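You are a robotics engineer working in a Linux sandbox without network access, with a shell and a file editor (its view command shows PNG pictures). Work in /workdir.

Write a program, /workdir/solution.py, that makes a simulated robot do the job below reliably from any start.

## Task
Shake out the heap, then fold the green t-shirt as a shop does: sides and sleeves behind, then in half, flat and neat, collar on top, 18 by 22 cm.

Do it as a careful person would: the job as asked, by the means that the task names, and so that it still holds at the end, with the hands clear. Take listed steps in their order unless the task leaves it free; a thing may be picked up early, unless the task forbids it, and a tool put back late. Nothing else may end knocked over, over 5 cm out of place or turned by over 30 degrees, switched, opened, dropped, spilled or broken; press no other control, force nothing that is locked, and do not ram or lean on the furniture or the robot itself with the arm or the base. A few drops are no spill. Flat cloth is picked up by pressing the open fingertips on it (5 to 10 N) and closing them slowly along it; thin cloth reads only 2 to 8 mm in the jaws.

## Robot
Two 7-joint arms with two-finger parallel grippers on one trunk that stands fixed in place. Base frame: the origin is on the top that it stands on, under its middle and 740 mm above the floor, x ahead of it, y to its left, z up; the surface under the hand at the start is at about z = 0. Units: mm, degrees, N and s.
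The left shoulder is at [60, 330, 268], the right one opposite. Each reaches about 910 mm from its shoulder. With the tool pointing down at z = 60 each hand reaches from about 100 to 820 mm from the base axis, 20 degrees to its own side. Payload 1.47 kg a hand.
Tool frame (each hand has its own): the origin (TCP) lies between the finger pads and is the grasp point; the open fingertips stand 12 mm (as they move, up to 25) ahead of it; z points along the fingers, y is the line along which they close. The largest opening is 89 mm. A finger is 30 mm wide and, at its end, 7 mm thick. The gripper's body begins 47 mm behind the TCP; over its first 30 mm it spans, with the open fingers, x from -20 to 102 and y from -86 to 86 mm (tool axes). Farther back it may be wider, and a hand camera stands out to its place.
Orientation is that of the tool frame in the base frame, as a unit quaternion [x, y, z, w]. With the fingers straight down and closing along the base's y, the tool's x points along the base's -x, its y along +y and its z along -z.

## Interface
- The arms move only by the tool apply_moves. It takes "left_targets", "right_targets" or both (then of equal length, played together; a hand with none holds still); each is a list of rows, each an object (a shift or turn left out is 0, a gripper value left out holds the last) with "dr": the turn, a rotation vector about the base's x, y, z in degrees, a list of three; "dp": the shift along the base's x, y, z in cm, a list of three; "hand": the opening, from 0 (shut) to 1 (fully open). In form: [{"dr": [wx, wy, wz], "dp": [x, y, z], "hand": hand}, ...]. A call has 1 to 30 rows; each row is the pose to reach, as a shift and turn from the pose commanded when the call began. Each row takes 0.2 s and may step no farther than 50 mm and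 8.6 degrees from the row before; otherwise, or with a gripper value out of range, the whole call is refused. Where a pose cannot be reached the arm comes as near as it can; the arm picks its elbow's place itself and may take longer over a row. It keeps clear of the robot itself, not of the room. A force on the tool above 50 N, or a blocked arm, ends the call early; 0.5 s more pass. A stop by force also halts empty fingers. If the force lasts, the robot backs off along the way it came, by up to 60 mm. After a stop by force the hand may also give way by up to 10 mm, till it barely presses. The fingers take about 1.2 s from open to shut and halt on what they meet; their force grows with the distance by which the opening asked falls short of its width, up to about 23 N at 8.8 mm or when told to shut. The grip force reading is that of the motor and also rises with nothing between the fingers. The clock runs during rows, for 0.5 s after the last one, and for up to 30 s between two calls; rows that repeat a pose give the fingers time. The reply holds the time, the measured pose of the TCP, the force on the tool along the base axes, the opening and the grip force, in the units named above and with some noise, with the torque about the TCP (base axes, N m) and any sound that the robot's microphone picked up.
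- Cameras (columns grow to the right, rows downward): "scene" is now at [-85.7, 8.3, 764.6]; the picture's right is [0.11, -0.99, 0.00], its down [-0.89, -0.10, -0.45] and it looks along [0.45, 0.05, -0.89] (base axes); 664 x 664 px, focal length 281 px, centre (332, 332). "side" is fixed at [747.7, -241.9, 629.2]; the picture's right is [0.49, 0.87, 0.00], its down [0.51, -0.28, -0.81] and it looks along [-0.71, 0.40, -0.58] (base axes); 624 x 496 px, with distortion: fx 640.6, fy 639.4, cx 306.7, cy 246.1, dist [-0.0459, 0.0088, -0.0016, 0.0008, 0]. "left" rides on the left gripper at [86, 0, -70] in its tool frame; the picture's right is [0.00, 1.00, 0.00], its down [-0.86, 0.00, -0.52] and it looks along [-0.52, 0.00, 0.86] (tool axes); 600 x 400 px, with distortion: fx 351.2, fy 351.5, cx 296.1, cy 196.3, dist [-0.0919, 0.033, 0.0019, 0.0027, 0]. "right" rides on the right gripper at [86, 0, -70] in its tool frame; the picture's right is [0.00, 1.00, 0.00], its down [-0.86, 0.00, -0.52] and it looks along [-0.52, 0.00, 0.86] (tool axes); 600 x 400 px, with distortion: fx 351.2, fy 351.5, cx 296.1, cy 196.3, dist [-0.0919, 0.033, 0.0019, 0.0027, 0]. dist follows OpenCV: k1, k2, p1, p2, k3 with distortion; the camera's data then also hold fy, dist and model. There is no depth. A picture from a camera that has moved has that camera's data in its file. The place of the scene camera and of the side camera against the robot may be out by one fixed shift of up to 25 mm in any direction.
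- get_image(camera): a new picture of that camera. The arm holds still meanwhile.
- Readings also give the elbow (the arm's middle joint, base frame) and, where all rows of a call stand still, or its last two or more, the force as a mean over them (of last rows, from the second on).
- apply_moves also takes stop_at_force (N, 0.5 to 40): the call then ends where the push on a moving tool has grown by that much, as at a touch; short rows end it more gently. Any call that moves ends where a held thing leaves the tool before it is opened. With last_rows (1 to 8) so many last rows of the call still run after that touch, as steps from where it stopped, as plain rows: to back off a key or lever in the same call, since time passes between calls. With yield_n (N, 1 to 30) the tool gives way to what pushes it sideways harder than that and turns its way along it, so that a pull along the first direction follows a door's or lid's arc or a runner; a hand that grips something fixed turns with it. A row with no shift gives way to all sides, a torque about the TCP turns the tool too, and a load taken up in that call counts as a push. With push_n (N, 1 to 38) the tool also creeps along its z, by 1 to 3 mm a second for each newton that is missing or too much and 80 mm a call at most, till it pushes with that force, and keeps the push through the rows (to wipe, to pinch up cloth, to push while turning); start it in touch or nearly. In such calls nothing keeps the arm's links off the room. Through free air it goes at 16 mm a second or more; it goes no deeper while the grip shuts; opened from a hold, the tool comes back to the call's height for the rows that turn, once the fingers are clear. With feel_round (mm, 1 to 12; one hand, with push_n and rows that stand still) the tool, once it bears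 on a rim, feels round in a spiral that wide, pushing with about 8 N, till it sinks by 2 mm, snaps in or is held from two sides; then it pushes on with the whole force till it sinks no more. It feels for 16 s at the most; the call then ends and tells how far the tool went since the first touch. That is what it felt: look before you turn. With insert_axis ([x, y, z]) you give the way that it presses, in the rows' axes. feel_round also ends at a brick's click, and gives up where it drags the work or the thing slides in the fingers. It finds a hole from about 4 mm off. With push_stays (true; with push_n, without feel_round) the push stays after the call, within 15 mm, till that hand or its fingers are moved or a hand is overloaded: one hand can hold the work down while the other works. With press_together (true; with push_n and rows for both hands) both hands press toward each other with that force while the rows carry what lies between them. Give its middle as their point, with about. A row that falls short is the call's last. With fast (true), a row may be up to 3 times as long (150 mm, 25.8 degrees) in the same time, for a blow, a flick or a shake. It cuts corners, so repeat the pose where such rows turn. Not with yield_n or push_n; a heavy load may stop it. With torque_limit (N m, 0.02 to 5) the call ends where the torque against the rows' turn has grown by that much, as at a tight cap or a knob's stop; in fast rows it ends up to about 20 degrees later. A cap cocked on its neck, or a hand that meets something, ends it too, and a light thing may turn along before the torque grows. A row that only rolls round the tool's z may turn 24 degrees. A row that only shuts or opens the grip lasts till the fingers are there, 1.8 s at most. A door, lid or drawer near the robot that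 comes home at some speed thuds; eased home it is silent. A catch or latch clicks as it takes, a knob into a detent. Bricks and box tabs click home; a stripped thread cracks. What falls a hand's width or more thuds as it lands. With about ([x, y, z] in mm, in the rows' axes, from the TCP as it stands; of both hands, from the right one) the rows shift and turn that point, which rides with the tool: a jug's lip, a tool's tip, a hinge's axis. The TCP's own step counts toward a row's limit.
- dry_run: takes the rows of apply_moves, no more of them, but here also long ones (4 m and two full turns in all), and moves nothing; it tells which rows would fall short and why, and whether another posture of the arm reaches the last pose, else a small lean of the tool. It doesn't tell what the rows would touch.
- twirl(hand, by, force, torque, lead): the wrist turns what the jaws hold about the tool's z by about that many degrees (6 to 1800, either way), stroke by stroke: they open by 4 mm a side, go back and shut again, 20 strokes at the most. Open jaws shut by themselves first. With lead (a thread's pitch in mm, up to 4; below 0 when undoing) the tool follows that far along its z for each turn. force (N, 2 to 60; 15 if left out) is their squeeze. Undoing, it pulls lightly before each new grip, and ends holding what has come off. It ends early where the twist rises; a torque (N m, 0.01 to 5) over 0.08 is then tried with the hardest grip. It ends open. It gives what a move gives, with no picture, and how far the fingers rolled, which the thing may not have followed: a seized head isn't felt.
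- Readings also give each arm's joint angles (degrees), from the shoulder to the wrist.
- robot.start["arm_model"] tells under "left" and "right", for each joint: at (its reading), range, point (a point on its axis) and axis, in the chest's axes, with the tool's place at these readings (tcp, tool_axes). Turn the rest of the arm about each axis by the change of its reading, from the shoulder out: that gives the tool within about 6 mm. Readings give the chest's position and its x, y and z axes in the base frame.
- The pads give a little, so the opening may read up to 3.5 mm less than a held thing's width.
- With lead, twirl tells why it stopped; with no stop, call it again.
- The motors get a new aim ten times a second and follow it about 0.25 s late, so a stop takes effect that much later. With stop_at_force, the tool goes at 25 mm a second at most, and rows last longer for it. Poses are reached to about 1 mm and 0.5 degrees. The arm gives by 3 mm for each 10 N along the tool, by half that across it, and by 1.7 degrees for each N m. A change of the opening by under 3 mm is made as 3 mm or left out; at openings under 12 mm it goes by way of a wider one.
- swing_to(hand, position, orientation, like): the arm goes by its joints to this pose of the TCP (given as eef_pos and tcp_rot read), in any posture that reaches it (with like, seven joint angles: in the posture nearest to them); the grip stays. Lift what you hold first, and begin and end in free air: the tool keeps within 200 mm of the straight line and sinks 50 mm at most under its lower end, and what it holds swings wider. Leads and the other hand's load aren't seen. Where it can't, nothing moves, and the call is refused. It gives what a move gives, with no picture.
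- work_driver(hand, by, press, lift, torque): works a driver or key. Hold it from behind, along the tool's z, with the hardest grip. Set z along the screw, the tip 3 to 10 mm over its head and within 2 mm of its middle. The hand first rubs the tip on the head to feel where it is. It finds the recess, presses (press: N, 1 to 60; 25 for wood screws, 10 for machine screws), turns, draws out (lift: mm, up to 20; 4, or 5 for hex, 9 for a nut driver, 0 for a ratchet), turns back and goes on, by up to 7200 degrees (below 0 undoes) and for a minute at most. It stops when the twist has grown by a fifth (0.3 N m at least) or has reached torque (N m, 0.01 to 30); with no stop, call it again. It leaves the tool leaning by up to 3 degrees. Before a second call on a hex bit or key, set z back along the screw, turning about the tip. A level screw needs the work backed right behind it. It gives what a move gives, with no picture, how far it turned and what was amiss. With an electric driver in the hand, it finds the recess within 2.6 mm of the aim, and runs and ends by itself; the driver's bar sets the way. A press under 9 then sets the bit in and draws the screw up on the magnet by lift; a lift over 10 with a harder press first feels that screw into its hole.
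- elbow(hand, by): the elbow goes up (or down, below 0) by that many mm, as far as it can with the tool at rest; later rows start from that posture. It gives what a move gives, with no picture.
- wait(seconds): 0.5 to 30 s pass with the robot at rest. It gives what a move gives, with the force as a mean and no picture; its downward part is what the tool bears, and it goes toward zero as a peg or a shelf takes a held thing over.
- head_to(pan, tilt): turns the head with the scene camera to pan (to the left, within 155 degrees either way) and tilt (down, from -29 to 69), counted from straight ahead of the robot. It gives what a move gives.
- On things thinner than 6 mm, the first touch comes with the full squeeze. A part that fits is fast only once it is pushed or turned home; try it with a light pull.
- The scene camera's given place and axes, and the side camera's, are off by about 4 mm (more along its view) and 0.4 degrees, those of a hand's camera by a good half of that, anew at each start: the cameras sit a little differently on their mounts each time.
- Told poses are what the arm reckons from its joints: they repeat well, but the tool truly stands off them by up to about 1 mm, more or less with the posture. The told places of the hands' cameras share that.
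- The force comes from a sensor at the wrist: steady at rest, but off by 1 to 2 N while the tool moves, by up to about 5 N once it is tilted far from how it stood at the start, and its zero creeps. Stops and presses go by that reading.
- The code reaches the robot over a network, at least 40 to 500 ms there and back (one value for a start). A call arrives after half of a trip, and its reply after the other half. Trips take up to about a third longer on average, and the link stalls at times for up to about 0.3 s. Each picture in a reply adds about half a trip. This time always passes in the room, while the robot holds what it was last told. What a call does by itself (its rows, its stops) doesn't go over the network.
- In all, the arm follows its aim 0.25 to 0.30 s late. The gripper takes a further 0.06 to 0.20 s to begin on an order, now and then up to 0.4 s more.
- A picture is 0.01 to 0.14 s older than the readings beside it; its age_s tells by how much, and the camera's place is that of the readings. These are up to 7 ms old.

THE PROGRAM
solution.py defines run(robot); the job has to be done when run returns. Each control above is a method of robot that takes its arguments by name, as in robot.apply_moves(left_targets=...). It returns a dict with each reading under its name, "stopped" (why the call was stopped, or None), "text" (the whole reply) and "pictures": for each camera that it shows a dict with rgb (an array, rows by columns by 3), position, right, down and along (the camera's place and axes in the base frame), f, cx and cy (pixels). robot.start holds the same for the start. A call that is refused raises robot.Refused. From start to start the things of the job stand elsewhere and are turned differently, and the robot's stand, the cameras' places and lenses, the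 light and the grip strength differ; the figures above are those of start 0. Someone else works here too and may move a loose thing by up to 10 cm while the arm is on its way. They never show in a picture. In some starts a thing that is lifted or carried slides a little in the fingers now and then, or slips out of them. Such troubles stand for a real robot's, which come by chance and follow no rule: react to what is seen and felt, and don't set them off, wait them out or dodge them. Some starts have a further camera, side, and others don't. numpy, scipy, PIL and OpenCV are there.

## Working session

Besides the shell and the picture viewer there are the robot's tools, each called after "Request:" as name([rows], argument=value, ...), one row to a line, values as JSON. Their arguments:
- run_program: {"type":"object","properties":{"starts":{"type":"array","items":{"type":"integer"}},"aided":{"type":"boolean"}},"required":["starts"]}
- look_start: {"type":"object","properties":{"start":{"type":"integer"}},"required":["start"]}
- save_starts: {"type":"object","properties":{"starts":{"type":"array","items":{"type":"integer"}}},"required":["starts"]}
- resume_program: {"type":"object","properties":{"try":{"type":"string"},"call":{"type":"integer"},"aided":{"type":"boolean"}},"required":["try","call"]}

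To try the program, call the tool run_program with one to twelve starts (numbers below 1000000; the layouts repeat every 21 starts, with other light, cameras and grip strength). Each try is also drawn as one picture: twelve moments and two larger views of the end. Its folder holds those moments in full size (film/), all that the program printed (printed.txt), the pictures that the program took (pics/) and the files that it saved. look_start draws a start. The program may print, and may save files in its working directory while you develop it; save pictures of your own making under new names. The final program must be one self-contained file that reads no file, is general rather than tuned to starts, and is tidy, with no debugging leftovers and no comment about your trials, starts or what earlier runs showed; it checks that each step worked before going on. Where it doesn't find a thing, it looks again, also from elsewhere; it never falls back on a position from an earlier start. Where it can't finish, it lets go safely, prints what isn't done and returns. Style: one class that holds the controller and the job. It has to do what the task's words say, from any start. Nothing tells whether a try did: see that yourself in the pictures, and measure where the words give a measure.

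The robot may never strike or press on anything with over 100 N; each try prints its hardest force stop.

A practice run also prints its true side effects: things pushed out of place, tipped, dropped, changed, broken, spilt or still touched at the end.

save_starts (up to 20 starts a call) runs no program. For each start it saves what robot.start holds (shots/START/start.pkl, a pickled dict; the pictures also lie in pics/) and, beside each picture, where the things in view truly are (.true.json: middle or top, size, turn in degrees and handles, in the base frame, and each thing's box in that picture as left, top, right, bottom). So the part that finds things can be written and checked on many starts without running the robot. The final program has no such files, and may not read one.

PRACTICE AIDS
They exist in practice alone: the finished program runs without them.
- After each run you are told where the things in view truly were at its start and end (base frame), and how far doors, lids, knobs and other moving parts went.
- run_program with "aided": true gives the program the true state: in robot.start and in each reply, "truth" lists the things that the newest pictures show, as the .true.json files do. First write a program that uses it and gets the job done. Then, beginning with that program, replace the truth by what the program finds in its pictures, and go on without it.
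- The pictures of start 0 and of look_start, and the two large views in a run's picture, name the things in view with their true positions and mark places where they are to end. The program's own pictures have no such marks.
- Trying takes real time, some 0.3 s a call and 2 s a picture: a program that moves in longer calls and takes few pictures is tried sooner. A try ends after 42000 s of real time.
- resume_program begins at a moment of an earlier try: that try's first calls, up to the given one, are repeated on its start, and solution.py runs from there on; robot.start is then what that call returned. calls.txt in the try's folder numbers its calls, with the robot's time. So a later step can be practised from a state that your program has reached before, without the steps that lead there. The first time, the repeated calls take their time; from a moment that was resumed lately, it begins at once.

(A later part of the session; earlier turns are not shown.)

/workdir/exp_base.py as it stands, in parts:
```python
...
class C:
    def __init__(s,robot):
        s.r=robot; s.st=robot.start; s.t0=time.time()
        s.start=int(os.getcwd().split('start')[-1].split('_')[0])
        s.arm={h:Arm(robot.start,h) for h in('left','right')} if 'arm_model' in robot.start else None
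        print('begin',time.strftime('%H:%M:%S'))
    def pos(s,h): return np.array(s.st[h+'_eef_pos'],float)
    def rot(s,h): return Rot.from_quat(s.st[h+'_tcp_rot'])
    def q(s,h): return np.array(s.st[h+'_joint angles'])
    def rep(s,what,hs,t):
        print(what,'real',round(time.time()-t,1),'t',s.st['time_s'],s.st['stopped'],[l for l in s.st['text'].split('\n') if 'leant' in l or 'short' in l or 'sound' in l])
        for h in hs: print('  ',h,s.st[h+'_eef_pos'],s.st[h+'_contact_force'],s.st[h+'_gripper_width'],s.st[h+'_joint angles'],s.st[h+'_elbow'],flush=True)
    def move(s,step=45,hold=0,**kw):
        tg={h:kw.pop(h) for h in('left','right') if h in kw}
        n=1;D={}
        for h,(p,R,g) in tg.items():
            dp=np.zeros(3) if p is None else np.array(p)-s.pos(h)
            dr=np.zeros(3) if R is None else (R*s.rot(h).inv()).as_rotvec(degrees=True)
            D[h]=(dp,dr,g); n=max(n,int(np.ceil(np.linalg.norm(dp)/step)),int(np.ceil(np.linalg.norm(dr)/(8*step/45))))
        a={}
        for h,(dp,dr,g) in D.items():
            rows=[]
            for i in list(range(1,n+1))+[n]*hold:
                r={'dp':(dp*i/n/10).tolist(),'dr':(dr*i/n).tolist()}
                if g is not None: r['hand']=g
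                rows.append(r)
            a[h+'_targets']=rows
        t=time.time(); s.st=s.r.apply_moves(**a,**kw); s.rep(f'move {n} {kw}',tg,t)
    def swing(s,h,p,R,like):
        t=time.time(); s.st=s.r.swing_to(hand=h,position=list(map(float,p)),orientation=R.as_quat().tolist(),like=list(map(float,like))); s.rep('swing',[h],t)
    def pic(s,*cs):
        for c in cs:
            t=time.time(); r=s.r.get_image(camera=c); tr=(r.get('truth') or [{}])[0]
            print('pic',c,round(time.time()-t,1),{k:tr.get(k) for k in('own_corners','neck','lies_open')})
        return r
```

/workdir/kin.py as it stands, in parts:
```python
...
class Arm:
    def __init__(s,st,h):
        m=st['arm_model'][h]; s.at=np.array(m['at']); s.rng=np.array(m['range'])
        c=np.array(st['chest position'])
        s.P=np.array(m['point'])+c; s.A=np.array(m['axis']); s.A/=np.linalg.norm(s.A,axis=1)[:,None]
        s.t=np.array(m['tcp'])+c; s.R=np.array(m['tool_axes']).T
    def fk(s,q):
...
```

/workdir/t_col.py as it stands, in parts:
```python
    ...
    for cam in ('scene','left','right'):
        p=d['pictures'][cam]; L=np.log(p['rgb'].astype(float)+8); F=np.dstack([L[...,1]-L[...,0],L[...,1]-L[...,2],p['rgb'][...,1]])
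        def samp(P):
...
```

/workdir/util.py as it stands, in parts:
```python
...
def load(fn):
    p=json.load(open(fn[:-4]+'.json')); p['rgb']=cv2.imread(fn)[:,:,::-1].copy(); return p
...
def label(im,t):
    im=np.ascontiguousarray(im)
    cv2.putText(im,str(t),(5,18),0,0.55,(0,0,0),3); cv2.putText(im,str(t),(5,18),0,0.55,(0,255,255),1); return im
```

```bash
cd /workdir; cat > core.py <<'EOF'
import time
import cv2
import numpy as np
from scipy import ndimage
from scipy.spatial.transform import Rotation

HANDS = ("left", "right")
SIDE = {"left": 1.0, "right": -1.0}
OTHER = {"left": "right", "right": "left"}
TIP = 24.5
FULL = 89.0
GRID = (-150.0, 700.0, -500.0, 500.0, 2.0)


class Trouble(Exception):
    pass


class Core:
    def __init__(self, robot, model=None):
        self.robot = robot
        self.state = robot.start
        self.arm = {}
        chest = np.array(self.state["chest position"], float)
        for hand in HANDS:
            m = (model or self.state["arm_model"])[hand]
            axes = np.array(m["axis"], float)
            self.arm[hand] = dict(at=np.array(m["at"]), range=np.array(m["range"]), points=np.array(m["point"]) + chest,
                                  axes=axes / np.linalg.norm(axes, axis=1)[:, None], tcp=np.array(m["tcp"]) + chest,
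                                  frame=np.array(m["tool_axes"]).T)
        self.aim = {hand: self.measured(hand) for hand in HANDS}
        x0, x1, y0, y1, res = GRID
        self.X, self.Y = np.meshgrid(np.arange(x1, x0, -res), np.arange(y1, y0, -res), indexing="ij")

    # ---- poses
    @staticmethod
    def pose(xy, z, yaw=0.0, lean=(0.0, 0.0), gap=0.0):
        return np.array([xy[0], xy[1], z, yaw, lean[0], lean[1], gap], float)

    @staticmethod
    def frame(pose):
        turn = (Rotation.from_rotvec([-pose[5], pose[4], 0.0], degrees=True)
                * Rotation.from_euler("zx", [-pose[3], 180.0], degrees=True))
        return pose[:3] - TIP * turn.as_matrix()[:, 2], turn

    def joints(self, hand):
        return np.array(self.state[hand + "_joint angles"], float)

    def measured(self, hand):
        tcp = np.array(self.state[hand + "_eef_pos"], float)
        turn = Rotation.from_quat(self.state[hand + "_tcp_rot"])
        along = turn.as_matrix()[:, 2]
        flat = np.hypot(along[0], along[1])
        lean = -along[:2] / max(flat, 1e-9) * np.degrees(np.arctan2(flat, -along[2]))
        x = (Rotation.from_rotvec([lean[1], -lean[0], 0.0], degrees=True) * turn).as_matrix()[:, 0]
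        yaw = np.degrees(np.arctan2(x[1], x[0]))
        out = tcp - self.arm[hand]["points"][0]
        rough = np.degrees(np.arctan2(out[1], out[0])) + SIDE[hand] * self.joints(hand)[6]
        yaw += 360.0 * np.round((rough - yaw) / 360.0)
        return np.r_[tcp + TIP * along, yaw, lean, self.state[hand + "_gripper_width"]]

    # ---- arm model
    def forward(self, hand, q):
        arm = self.arm[hand]
        n = len(q)
        angle = np.radians(q - arm["at"])
        turns = Rotation.from_rotvec((angle[:, :, None] * arm["axes"]).reshape(-1, 3)).as_matrix().reshape(n, 7, 3, 3)
        R, t = np.tile(np.eye(3), (n, 1, 1)), np.zeros((n, 3))
        points, axes = np.empty((n, 7, 3)), np.empty((n, 7, 3))
        for k, (p, a) in enumerate(zip(arm["points"], arm["axes"])):
            points[:, k], axes[:, k] = R @ p + t, R @ a
            R = R @ turns[:, k]
            t = points[:, k] - R @ p
        return R @ arm["tcp"] + t, R @ arm["frame"], points, axes

    def solve(self, hand, q, pose, rounds=3, swivel=0.0):
        """Least joint motion from each posture in q to the pose; swivel also moves the elbow."""
        goal, turn = self.frame(pose)
        limits = self.arm[hand]["range"]
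        for k in range(rounds + 1):
            tcp, R, points, axes = self.forward(hand, q)
            miss = np.c_[(goal - tcp) / 1000.0, Rotation.from_matrix(turn.as_matrix() @ R.transpose(0, 2, 1)).as_rotvec()]
            if k == rounds:
                return q, np.linalg.norm(miss, axis=1) * 1000.0
            Jt = np.concatenate([np.cross(axes, tcp[:, None] - points) / 1000.0, axes], axis=2)
            J = Jt.transpose(0, 2, 1)
            step = np.degrees((Jt @ np.linalg.solve(J @ Jt + 1e-5 * np.eye(6), miss[:, :, None]))[:, :, 0])
            step *= np.minimum(1.0, 25.0 / (np.abs(step).max(axis=1, keepdims=True) + 1e-9))
            if k == 0 and np.any(swivel):
                free = np.linalg.svd(J)[2][:, -1]
                moved = (np.cross(axes[:, :3], points[:, 3:4] - points[:, :3]) * free[:, :3, None]).sum(axis=1)
                round_ = np.cross(points[:, 4] - points[:, 1], points[:, 3] - points[:, 1])
                step += free * (np.sign((moved * round_).sum(axis=1)) * swivel)[:, None]
            q = np.clip(q + step, limits[:, 0], limits[:, 1])

    def room(self, hand, q):
        """How far (mm) the elbow's housing keeps inside its allowed space."""
        _, _, points, axes = self.forward(hand, q)
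        elbow, axis = points[:, 3], axes[:, 3]
        bulk = 105.0 * np.abs(axis) + 48.0 * np.sqrt(np.maximum(1.0 - axis ** 2, 0.0))
        y = SIDE[hand] * elbow[:, 1]
        return np.minimum.reduce([465.0 - y - bulk[:, 1], elbow[:, 0] - bulk[:, 0] + 185.0, y - bulk[:, 1] - 45.0])

    def follow(self, hand, q, poses):
        """Plays the poses on the model; gives the last postures and the least margin on the way."""
        margin = np.full(len(q), 1e3)
        for a, b in zip(poses[:-1], poses[1:]):
            n = int(np.ceil(max(np.linalg.norm((b - a)[:3]) / 50.0, abs(b[3] - a[3]) / 30.0, np.linalg.norm((b - a)[4:6]) / 10.0)))
            for k in range(1, n + 1):
                q, miss = self.solve(hand, q, a + (b - a) * k / n)
                margin = np.minimum.reduce([margin, self.room(hand, q), 60.0 - 15.0 * miss])
        return q, margin

    def swivels(self, hand, q, pose, count=22):
        pair, found = np.array([q, q]), [q]
        for _ in range(count):
            pair, miss = self.solve(hand, pair, pose, swivel=np.array([8.0, -8.0]))
            found += [p for p, m in zip(pair, miss) if m < 2.0]
        return np.array(found)

    def swing(self, hand, pose, q):
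        tcp, turn = self.frame(pose)
        self.call("swing_to", hand=hand, position=tcp.tolist(), orientation=turn.as_quat().tolist(), like=q.tolist())
        self.aim[hand] = np.r_[pose[:6], self.aim[hand][6]]

    def prepare(self, hand, poses):
        """Moves the elbow first if the coming poses would take it too near the room."""
        poses = [self.aim[hand]] + list(poses)
        q = self.joints(hand)
        now = self.follow(hand, q[None], poses)[1][0]
        if now >= 0.0:
            return True
        options = self.swivels(hand, q, poses[0])
        margin = np.minimum(self.follow(hand, options, poses)[1], self.room(hand, options))
        best = np.argmax(np.minimum(margin, 30.0) - 0.1 * np.abs(options - q).max(axis=1))
        print("   prepare", hand, round(now), "->", round(margin[best]), options[best].round())
        if margin[best] > now + 3.0:
            self.swing(hand, poses[0], options[best])
        return margin[best] >= -5.0

    # ---- motion
    def call(self, name, **arguments):
        t = time.time()
        self.state = getattr(self.robot, name)(**arguments)
        s = self.state
        print("  [%s] real %.0f t %.1f %s %s" % (name, time.time() - t, s["time_s"], s["stopped"] or "",
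              [l for l in s["text"].split("\n") if "leant" in l or "short" in l or "heard" in l or "sound" in l] or ""),
              *["%s %s F%s w%.1f el%s" % (h[0], self.measured(h)[:6].round().astype(int).tolist(), s[h + "_contact_force"], s[h + "_gripper_width"],
                                          np.round(s[h + "_elbow"]).astype(int).tolist()) for h in HANDS], flush=True)
        return self.state

    def move(self, speed=45.0, rest=0, **options):
        """Takes each named hand through its list of poses; speed is in mm a row, rest adds rows at the end."""
        paths = {hand: list(options.pop(hand)) for hand in HANDS if hand in options}
        fast = speed > 49.0
        legs = max(len(p) for p in paths.values())
        rows = {hand: [] for hand in paths}
        for k in range(legs):
            ends = {hand: ([self.aim[hand]] + p + [p[-1]] * legs)[k:k + 2] for hand, p in paths.items()}
            n = 1
            for a, b in ends.values():
                angle = np.hypot(b[3] - a[3], np.linalg.norm((b - a)[4:6]))
                way = np.linalg.norm((b - a)[:3]) + TIP * np.radians(np.linalg.norm((b - a)[4:6]))
                n = max(n, int(np.ceil(max(way / speed, angle / (20.0 if fast else 8.0)) - 1e-6)))
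            for hand, (a, b) in ends.items():
                rows[hand] += [a + (b - a) * i / n for i in range(1, n + 1)]
        for hand in rows:
            rows[hand] += [rows[hand][-1]] * rest
        if fast:
            options["fast"] = True
        while len(next(iter(rows.values()))):
            count = 30
            for hand, poses in rows.items():
                far = [k for k, p in enumerate(poses) if np.abs((p - self.aim[hand])[3:6]).sum() > 170.0]
                count = min([count] + far)
            targets = {}
            for hand, poses in rows.items():
                tcp0, turn0 = self.frame(self.aim[hand])
                targets[hand + "_targets"] = []
                for p in poses[:count]:
                    tcp, turn = self.frame(p)
                    targets[hand + "_targets"].append({"dp": ((tcp - tcp0) / 10.0).tolist(), "hand": float(np.clip(p[6] / FULL, 0, 1)),
                                                       "dr": (turn * turn0.inv()).as_rotvec(degrees=True).tolist()})
            stopped = self.call("apply_moves", **targets, **options)["stopped"]
            for hand, poses in rows.items():
                self.aim[hand] = poses[:count][-1].copy()
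                if stopped or "push_n" in options:
                    self.aim[hand][:6] = self.measured(hand)[:6]
                    self.aim[hand][2] -= 0.3 * max(self.state[hand + "_contact_force"][2], 0.0) * (not stopped)
                rows[hand] = poses[count:]
            if stopped:
                return stopped
        return None

    def changed(self, hand, **parts):
        p = self.aim[hand].copy()
        for name, value in parts.items():
            p[{"x": 0, "y": 1, "xy": slice(0, 2), "z": 2, "yaw": 3, "lean": slice(4, 6), "gap": 6}[name]] = value
        return p

    def look_pose(self, hand, gap=FULL):
        return self.pose((430.0, 170.0 * SIDE[hand]), 430.0, gap=gap)

    def get_ready(self):
        """Brings both arms over the table with their elbows tucked in."""
        for hand in sorted(HANDS, key=lambda h: SIDE[h] * self.aim[h][1]):
            pose = self.look_pose(hand)
            q, _ = self.solve(hand, np.array([[-15.0, -15.0, 35.0, 100.0, 10.0, 90.0, 15.0]]), pose, rounds=8)
            self.swing(hand, pose, q[0])

    # ---- vision
    @staticmethod
    def project(picture, points):
        d = points - np.asarray(picture["position"])
        depth = d @ np.asarray(picture["along"])
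        ahead = depth > 1.0
        depth = np.where(ahead, depth, 1.0)
        x, y = d @ np.asarray(picture["right"]) / depth, d @ np.asarray(picture["down"]) / depth
        if picture.get("dist") is not None:
            k1, k2, p1, p2, k3 = picture["dist"]
            r2 = x * x + y * y
            ahead &= r2 < 2.5
            s = 1 + r2 * (k1 + r2 * (k2 + r2 * k3))
            x, y = x * s + 2 * p1 * x * y + p2 * (r2 + 2 * x * x), y * s + p1 * (r2 + 2 * y * y) + 2 * p2 * x * y
        u, v = picture["f"] * x + picture["cx"], picture.get("fy", picture["f"]) * y + picture["cy"]
        return np.where(ahead, u, -9.0), np.where(ahead, v, -9.0)

    def snap(self, camera):
        reply = self.robot.get_image(camera=camera)
        truth = (reply.get("truth") or [None])[0]
        if truth:
            print("   truth", camera, {k: truth.get(k) for k in ("own_corners", "neck", "lies_open", "top_z")})
        return reply["pictures"][camera]

    def top_view(self, picture, z=3.0):
        u, v = self.project(picture, np.dstack([self.X, self.Y, np.full_like(self.X, z)]))
        height, width = picture["rgb"].shape[:2]
        seen = (u > 1) & (v > 1) & (u < width - 2) & (v < height - 2)
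        return cv2.remap(np.ascontiguousarray(picture["rgb"]), u.astype(np.float32), v.astype(np.float32), cv2.INTER_LINEAR), seen

    def green(self, picture):
        rgb, seen = self.top_view(picture)
        light = np.log(cv2.GaussianBlur(rgb.astype(np.float32), (0, 0), 0.8) + 8.0)
        tint = np.dstack([light[..., 1] - light[..., 0], light[..., 1] - light[..., 2]])
        grey = seen & (np.abs(tint).max(axis=2) < 0.14) & (self.X > 100) & (self.X < 420) & (np.abs(self.Y) < 380) & (rgb[..., 1] > 60)
        tint -= np.median(tint[grey], axis=0)
        a, b = tint[..., 0], tint[..., 1]
        mask = seen & (0.83 * a + 0.56 * b > 0.17) & (b > 0.25 * a) & (a > 0.5 * b)
        mask = ndimage.binary_opening(mask, iterations=1)
        labels, n = ndimage.label(mask)
        if n == 0:
            return mask
        return ndimage.binary_fill_holes(labels == 1 + np.argmax(np.bincount(labels.ravel())[1:]))
EOF
cat > exp2.py <<'EOF'

import os
class Exp(Core):
    def pinch(self, spots, gap=50.0, push=True):
        down = {h: [self.pose(xy, 60, yaw, gap=gap), self.pose(xy, 8 if push else 1, yaw, gap=gap)] for h, (xy, yaw) in spots.items()}
        for h in down: self.prepare(h, down[h])
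        self.move(speed=90, **{h: p[:1] for h, p in down.items()})
        self.move(speed=30, **{h: p[1:] for h, p in down.items()})
        for h in down: self.snap(h)
        if push:
            r = self.move(push_n=7, **{h: [self.changed(h)] * 3 + [self.changed(h, gap=g) for g in (gap * .66, gap * .33, 0)] for h in down})
            if r: self.move(push_n=7, **{h: [self.changed(h, gap=0)] for h in down})
        else:
            self.move(**{h: [self.changed(h, gap=0)] for h in down})
    def hang(self, h):
        s = SIDE[h]
        top = self.pose((310, -60 * s), 590, 0, (-20, 40 * s))
        self.prepare(h, [self.changed(h, z=150), top])
        self.move(speed=70, **{h: [self.changed(h, z=150), top]})
        self.snap('scene')
        lo = top.copy(); lo[2] -= 130
        self.move(speed=140, **{h: [lo, lo, top, top, lo, lo, top, top]})
        self.snap('scene')
        end = self.pose((290, 250 * s), 90, 0, (10, 0))
        self.prepare(h, [end])
        self.move(speed=60, **{h: [self.pose((300, -130 * s), 500, 0, (-15, 35 * s)), end]})
        self.snap('scene')
    def tail(self, h):
        m = self.green(self.snap(h)); P = np.c_[self.X[m], self.Y[m]]
        o = self.aim[OTHER[h]][:2]
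        d = np.linalg.norm(P - o, axis=1) * (SIDE[h] * (P[:, 1] - o[1]) > 0); tip = P[np.argmax(d)]
        c = P[np.linalg.norm(P - tip, axis=1) < 55].mean(0); u = (c - tip) / np.linalg.norm(c - tip)
        yaw = (np.degrees(np.arctan2(u[1], u[0])) + 90) % 180 - 90
        if SIDE[h] * yaw < -60: yaw += 180 * SIDE[h]
        print('tail', tip, u, yaw)
        return tip + 22 * u, yaw

def run(robot):
    n = int(os.getcwd().split('start')[-1]); e = Exp(robot); t = robot.start['truth'][0]
    k = {0: 0, 7: 1, 1: 2, 8: 3, 14: 4, 13: 5}[n]
    c = np.array(t['centre'][:2]); S1, S2 = [np.array(p[:2]) for p in t['own_corners'][2:]]; N = np.array(t['neck'][:2])
    p = [N, S1, S2, N, N, S1][k]; u = (c - p) / np.linalg.norm(c - p)
    p = p + u * [0, 0, -15, 0, 0, 0][k]
    yaw = (np.degrees(np.arctan2(u[1], u[0])) + 90) % 180 - 90
    push = k < 3 or k == 4
    e.get_ready(); e.snap('left'); e.snap('right'); e.snap('scene')
    e.pinch({'left': (p, yaw)}, push=True)
    e.move(speed=90, right=[e.pose((440, -300), 380, gap=89)]) if False else None
    a, b = 'left', 'right'
    for i in range(2):
        park = e.pose((440, 290 * SIDE[b]), 330, gap=89); e.prepare(b, [park]); e.move(speed=90, **{b: [park]})
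        e.hang(a)
        e.pinch({b: e.tail(b)}, push=push)
        if i == 0:
            e.move(**{a: [e.changed(a, gap=60)], b: [e.changed(b, z=40)]})
            a, b = b, a
    d = np.linalg.norm(e.aim['left'][:2] - e.aim['right'][:2]); print('apart', d)
    up = {h: [e.pose((380, SIDE[h] * d / 2), 450, 90 * SIDE[h] if False else e.aim[h][3])] for h in HANDS}
    for h in HANDS: e.prepare(h, up[h])
    e.move(speed=60, **up); e.snap('scene')
    for i in range(6):
        e.move(speed=15, **{h: [e.changed(h, y=e.aim[h][1] + 12 * SIDE[h])] for h in HANDS})
        if e.state['right_contact_force'][1] - e.state['left_contact_force'][1] > 3: break
    e.snap('scene')
    if 'side' in robot.start['pictures']: e.snap('side')
    dn = {h: [e.changed(h, x=450, z=350), e.changed(h, x=250, z=120)] for h in HANDS}
    for h in HANDS: e.prepare(h, dn[h])
    e.move(speed=50, **dn); e.snap('scene')
EOF
cat > t_plan.py <<'EOF'
import pickle,numpy as np,time
from core import *
np.set_printoptions(precision=0,suppress=True,linewidth=200)
class R: pass
for s in range(21):
    r=R(); r.start=pickle.load(open(f'shots/{s}/start.pkl','rb')); c=Core(r)
    out=''
    for h in HANDS:
        pose=c.look_pose(h); q,m=c.solve(h,np.array([[-15.,-15,35,100,10,90,15]]),pose,rounds=8)
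        q0=c.joints(h); Q=q0+(q-q0)*np.linspace(0,1,11)[:,None]
        T=c.forward(h,Q)
        out+=f' {h} {c.aim[h][3]:.0f} {c.room(h,Q)[[0,1,2,4,6,10]]} tcp{T[0][5]}'
    print(s,out)
print(q,m,T[2][-1,3])
for h in HANDS:
    s=SIDE[h];q,m=c.solve(h,np.array([[-15.,-15,35,100,10,90,15]]),c.look_pose(h),rounds=8)
    P=[c.look_pose(h),c.pose((440,290*s),330),c.pose((300,100*s),60,90*s),c.pose((200,20*s),8),c.pose((200,20*s),150),c.pose((310,-60*s),590,0,(-20,40*s)),c.pose((300,-130*s),500,0,(-15,35*s)),c.pose((290,250*s),90,0,(10,0)),c.pose((380,250*s),450),c.pose((450,280*s),350),c.pose((250,280*s),120)]
    for a,b in zip(P[:-1],P[1:]):
        t=time.time();q,m=c.follow(h,q,[a,b]);print(b,q,m,round(time.time()-t,3))
t=time.time();o=c.swivels(h,q[0],P[-1]);print(len(o),time.time()-t)
t=time.time();m=c.green(r.start['pictures']['scene']);print(m.sum()*4,time.time()-t)
EOF
python3 t_plan.py
```

```text
0  left -180 [-82. -68. -52. -17.  15.  54.] tcp[385. 171. 430.] right 180 [-17.  -8.   0.  17.  32.  54.] tcp[ 430. -188.  396.]
1  left -180 [15. 17. 20. 28. 36. 54.] tcp[413. 124. 415.] right -180 [52. 63. 74. 95. 80. 54.] tcp[ 439. -226.  363.]
2  left -180 [-19. -10.  -0.  17.  32.  54.] tcp[433. 190. 384.] right 180 [-8. -2.  4. 17. 31. 54.] tcp[ 408. -136.  414.]
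3  left -180 [71. 62. 55. 46. 42. 54.] tcp[461. 104. 398.] right -180 [90. 87. 84. 78. 70. 54.] tcp[ 476. -248.  371.]
4  left -180 [64. 57. 51. 43. 41. 54.] tcp[460. 111. 396.] right -180 [33. 46. 59. 85. 85. 53.] tcp[ 424. -248.  395.]
5  left -180 [46. 43. 40. 38. 40. 54.] tcp[461. 129. 365.] right 180 [-62. -42. -24.   7.  31.  54.] tcp[ 397. -242.  409.]
6  left 180 [84. 81. 78. 73. 67. 53.] tcp[467. 274. 396.] right 180 [21. 22. 25. 30. 37. 54.] tcp[ 418. -118.  395.]
7  left -180 [-55. -43. -31.  -4.  21.  54.] tcp[394. 158. 424.] right 180 [-7.  2. 12. 27. 40. 54.] tcp[ 426. -209.  370.]
8  left -180 [-18. -12.  -4.  12.  28.  54.] tcp[410. 139. 402.] right 180 [-18.  -8.   1.  18.  33.  54.] tcp[ 436. -196.  368.]
9  left 180 [25. 39. 52. 80. 88. 54.] tcp[415. 269. 398.] right 180 [85. 73. 63. 49. 42. 53.] tcp[ 495. -104.  390.]
10  left -180 [-10.  -4.   2.  16.  30.  54.] tcp[410. 136. 404.] right 180 [-67. -49. -31.   1.  27.  54.] tcp[ 401. -226.  422.]
11  left -180 [30. 29. 30. 32. 37. 54.] tcp[425. 110. 380.] right 180 [-63. -45. -27.   4.  29.  54.] tcp[ 406. -235.  397.]
12  left -180 [-57. -45. -33.  -6.  20.  53.] tcp[397. 159. 417.] right 180 [-20. -11.  -3.  14.  29.  54.] tcp[ 439. -186.  376.]
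13  left -180 [-9. -2.  4. 18. 31. 54.] tcp[439. 178. 381.] right 180 [-21.  -8.   4.  24.  40.  54.] tcp[ 390. -174.  401.]
14  left 180 [84. 80. 76. 71. 65. 54.] tcp[446. 292. 385.] right 180 [68. 60. 54. 44. 41. 54.] tcp[ 462. -107.  392.]
15  left -180 [74. 65. 57. 46. 42. 54.] tcp[464. 101. 389.] right -180 [22. 36. 51. 79. 88. 54.] tcp[ 409. -244.  401.]
16  left -180 [-1.  4.  9. 20. 32. 54.] tcp[445. 172. 374.] right 180 [-16.  -4.   8.  27.  41.  54.] tcp[ 390. -174.  401.]
17  left -180 [-35. -24. -14.   8.  27.  54.] tcp[407. 153. 390.] right 180 [-19. -11.  -3.  12.  28.  54.] tcp[ 436. -180.  393.]
18  left -180 [-7. -1.  5. 18. 31. 54.] tcp[408. 135. 416.] right 180 [-20. -12.  -4.  12.  28.  54.] tcp[ 436. -181.  394.]
19  left -180 [-18. -10.  -2.  14.  30.  53.] tcp[405. 143. 413.] right 180 [-11.  -4.   4.  19.  33.  54.] tcp[ 439. -185.  373.]
20  left 180 [36. 49. 61. 86. 85. 54.] tcp[437. 231. 370.] right 180 [67. 59. 52. 44. 41. 54.] tcp[ 464. -108.  382.]
[[-17. -12.  34.  89.   7. 100.  17.]] [0.] [  52. -297.  564.]
[440. 290. 330.   0.   0.   0.   0.] [[-21. -20.  22. 115.   8.  84.  -1.]] [58.] 0.003
[300. 100.  60.  90.   0.   0.   0.] [[-25. -31.  72. 153.  43.  46. 102.]] [37.] 0.005
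[200.  20.   8.   0.   0.   0.   0.] [[-25.  -9.  95. 155.  22.  26.  50.]] [44.] 0.002
[200.  20. 150.   0.   0.   0.   0.] [[ 13. -33.  50. 146.  29.  60.  42.]] [-5.] 0.002
[310. -60. 590.   0. -20.  40.   0.] [[ 11. -31.  24.  98.  33.  70.  37.]] [-25.] 0.006
[ 300. -130.  500.    0.  -15.   35.    0.] [[  9. -25.  37. 103.  30.  62.  43.]] [28.] 0.002
[290. 250.  90.   0.  10.   0.   0.] [[  1. -28.  16. 161.  12.  56.   7.]] [2.] 0.008
[380. 250. 450.   0.   0.   0.   0.] [[ -3. -22.  12.  97.   4. 105.   9.]] [33.] 0.005
[450. 280. 350.   0.   0.   0.   0.] [[ -4. -16.  10. 109.   3.  87.   5.]] [37.] 0.002
[250. 280. 120.   0.   0.   0.   0.] [[  4. -60.  12. 173.  11.  66.   5.]] [-47.] 0.005
[ 440. -290.  330.    0.    0.    0.    0.] [[-21. -20.  22. 115.   8.  84.  -1.]] [58.] 0.003
[ 300. -100.   60.  -90.    0.    0.    0.] [[-25. -31.  72. 153.  43.  46. 102.]] [37.] 0.005
[200. -20.   8.   0.   0.   0.   0.] [[-26.  -9.  95. 155.  22.  26.  50.]] [44.] 0.002
[200. -20. 150.   0.   0.   0.   0.] [[ 13. -33.  50. 146.  29.  60.  42.]] [-4.] 0.002
[310.  60. 590.   0. -20. -40.   0.] [[ 11. -31.  25.  98.  33.  70.  37.]] [-25.] 0.007
[300. 130. 500.   0. -15. -35.   0.] [[  9. -25.  37. 103.  30.  62.  43.]] [28.] 0.002
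[ 290. -250.   90.    0.   10.    0.    0.] [[  1. -28.  16. 161.  12.  56.   7.]] [2.] 0.008
[ 380. -250.  450.    0.    0.    0.    0.] [[ -3. -22.  12.  97.   4. 105.   9.]] [33.] 0.005
[ 450. -280.  350.    0.    0.    0.    0.] [[ -4. -16.  10. 109.   3.  87.   5.]] [37.] 0.002
[ 250. -280.  120.    0.    0.    0.    0.] [[  4. -59.  12. 173.  11.  66.   5.]] [-47.] 0.005
41 0.015781641006469727
30812 0.04053449630737305
```

```bash
cd /workdir; python3 - <<'EOF'
s=open('exp2.py').read()
s=s.replace("(310, -60 * s), 590, 0, (-20, 40 * s)","(320, -80 * s), 590, 0, (-5, 35 * s)")
s=s.replace("self.changed(h, z=150)","self.changed(h, z=150, x=max(self.aim[h][0], 290), y=0.5 * self.aim[h][1])")
s=s.replace("(290, 250 * s), 90, 0, (10, 0)","(300, 240 * s), 90, 0, (15, 0)")
s=s.replace("e.changed(h, x=250, z=120)","e.changed(h, x=260, z=100, lean=(25, 0))")
s=s.replace("    e.move(speed=90, right=[e.pose((440, -300), 380, gap=89)]) if False else None\n","")
s=s.replace("    e.pinch({'left': (p, yaw)}, push=True)","    e.move(speed=90, right=[e.pose((440, -290), 330, gap=89)])\n    e.pinch({'left': (p, yaw)}, push=True)")
s=s.replace("park = e.pose((440, 290 * SIDE[b]), 330, gap=89); e.prepare(b, [park]); e.move(speed=90, **{b: [park]})","park = e.pose((450, 300 * SIDE[b]), 330, gap=89)\n        if i: e.prepare(b, [park]); e.move(speed=90, **{b: [park]})")
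open('exp2.py','w').write(s)
EOF
cat core.py exp2.py > solution.py; python3 -m py_compile solution.py
```

```text
(no output)
```

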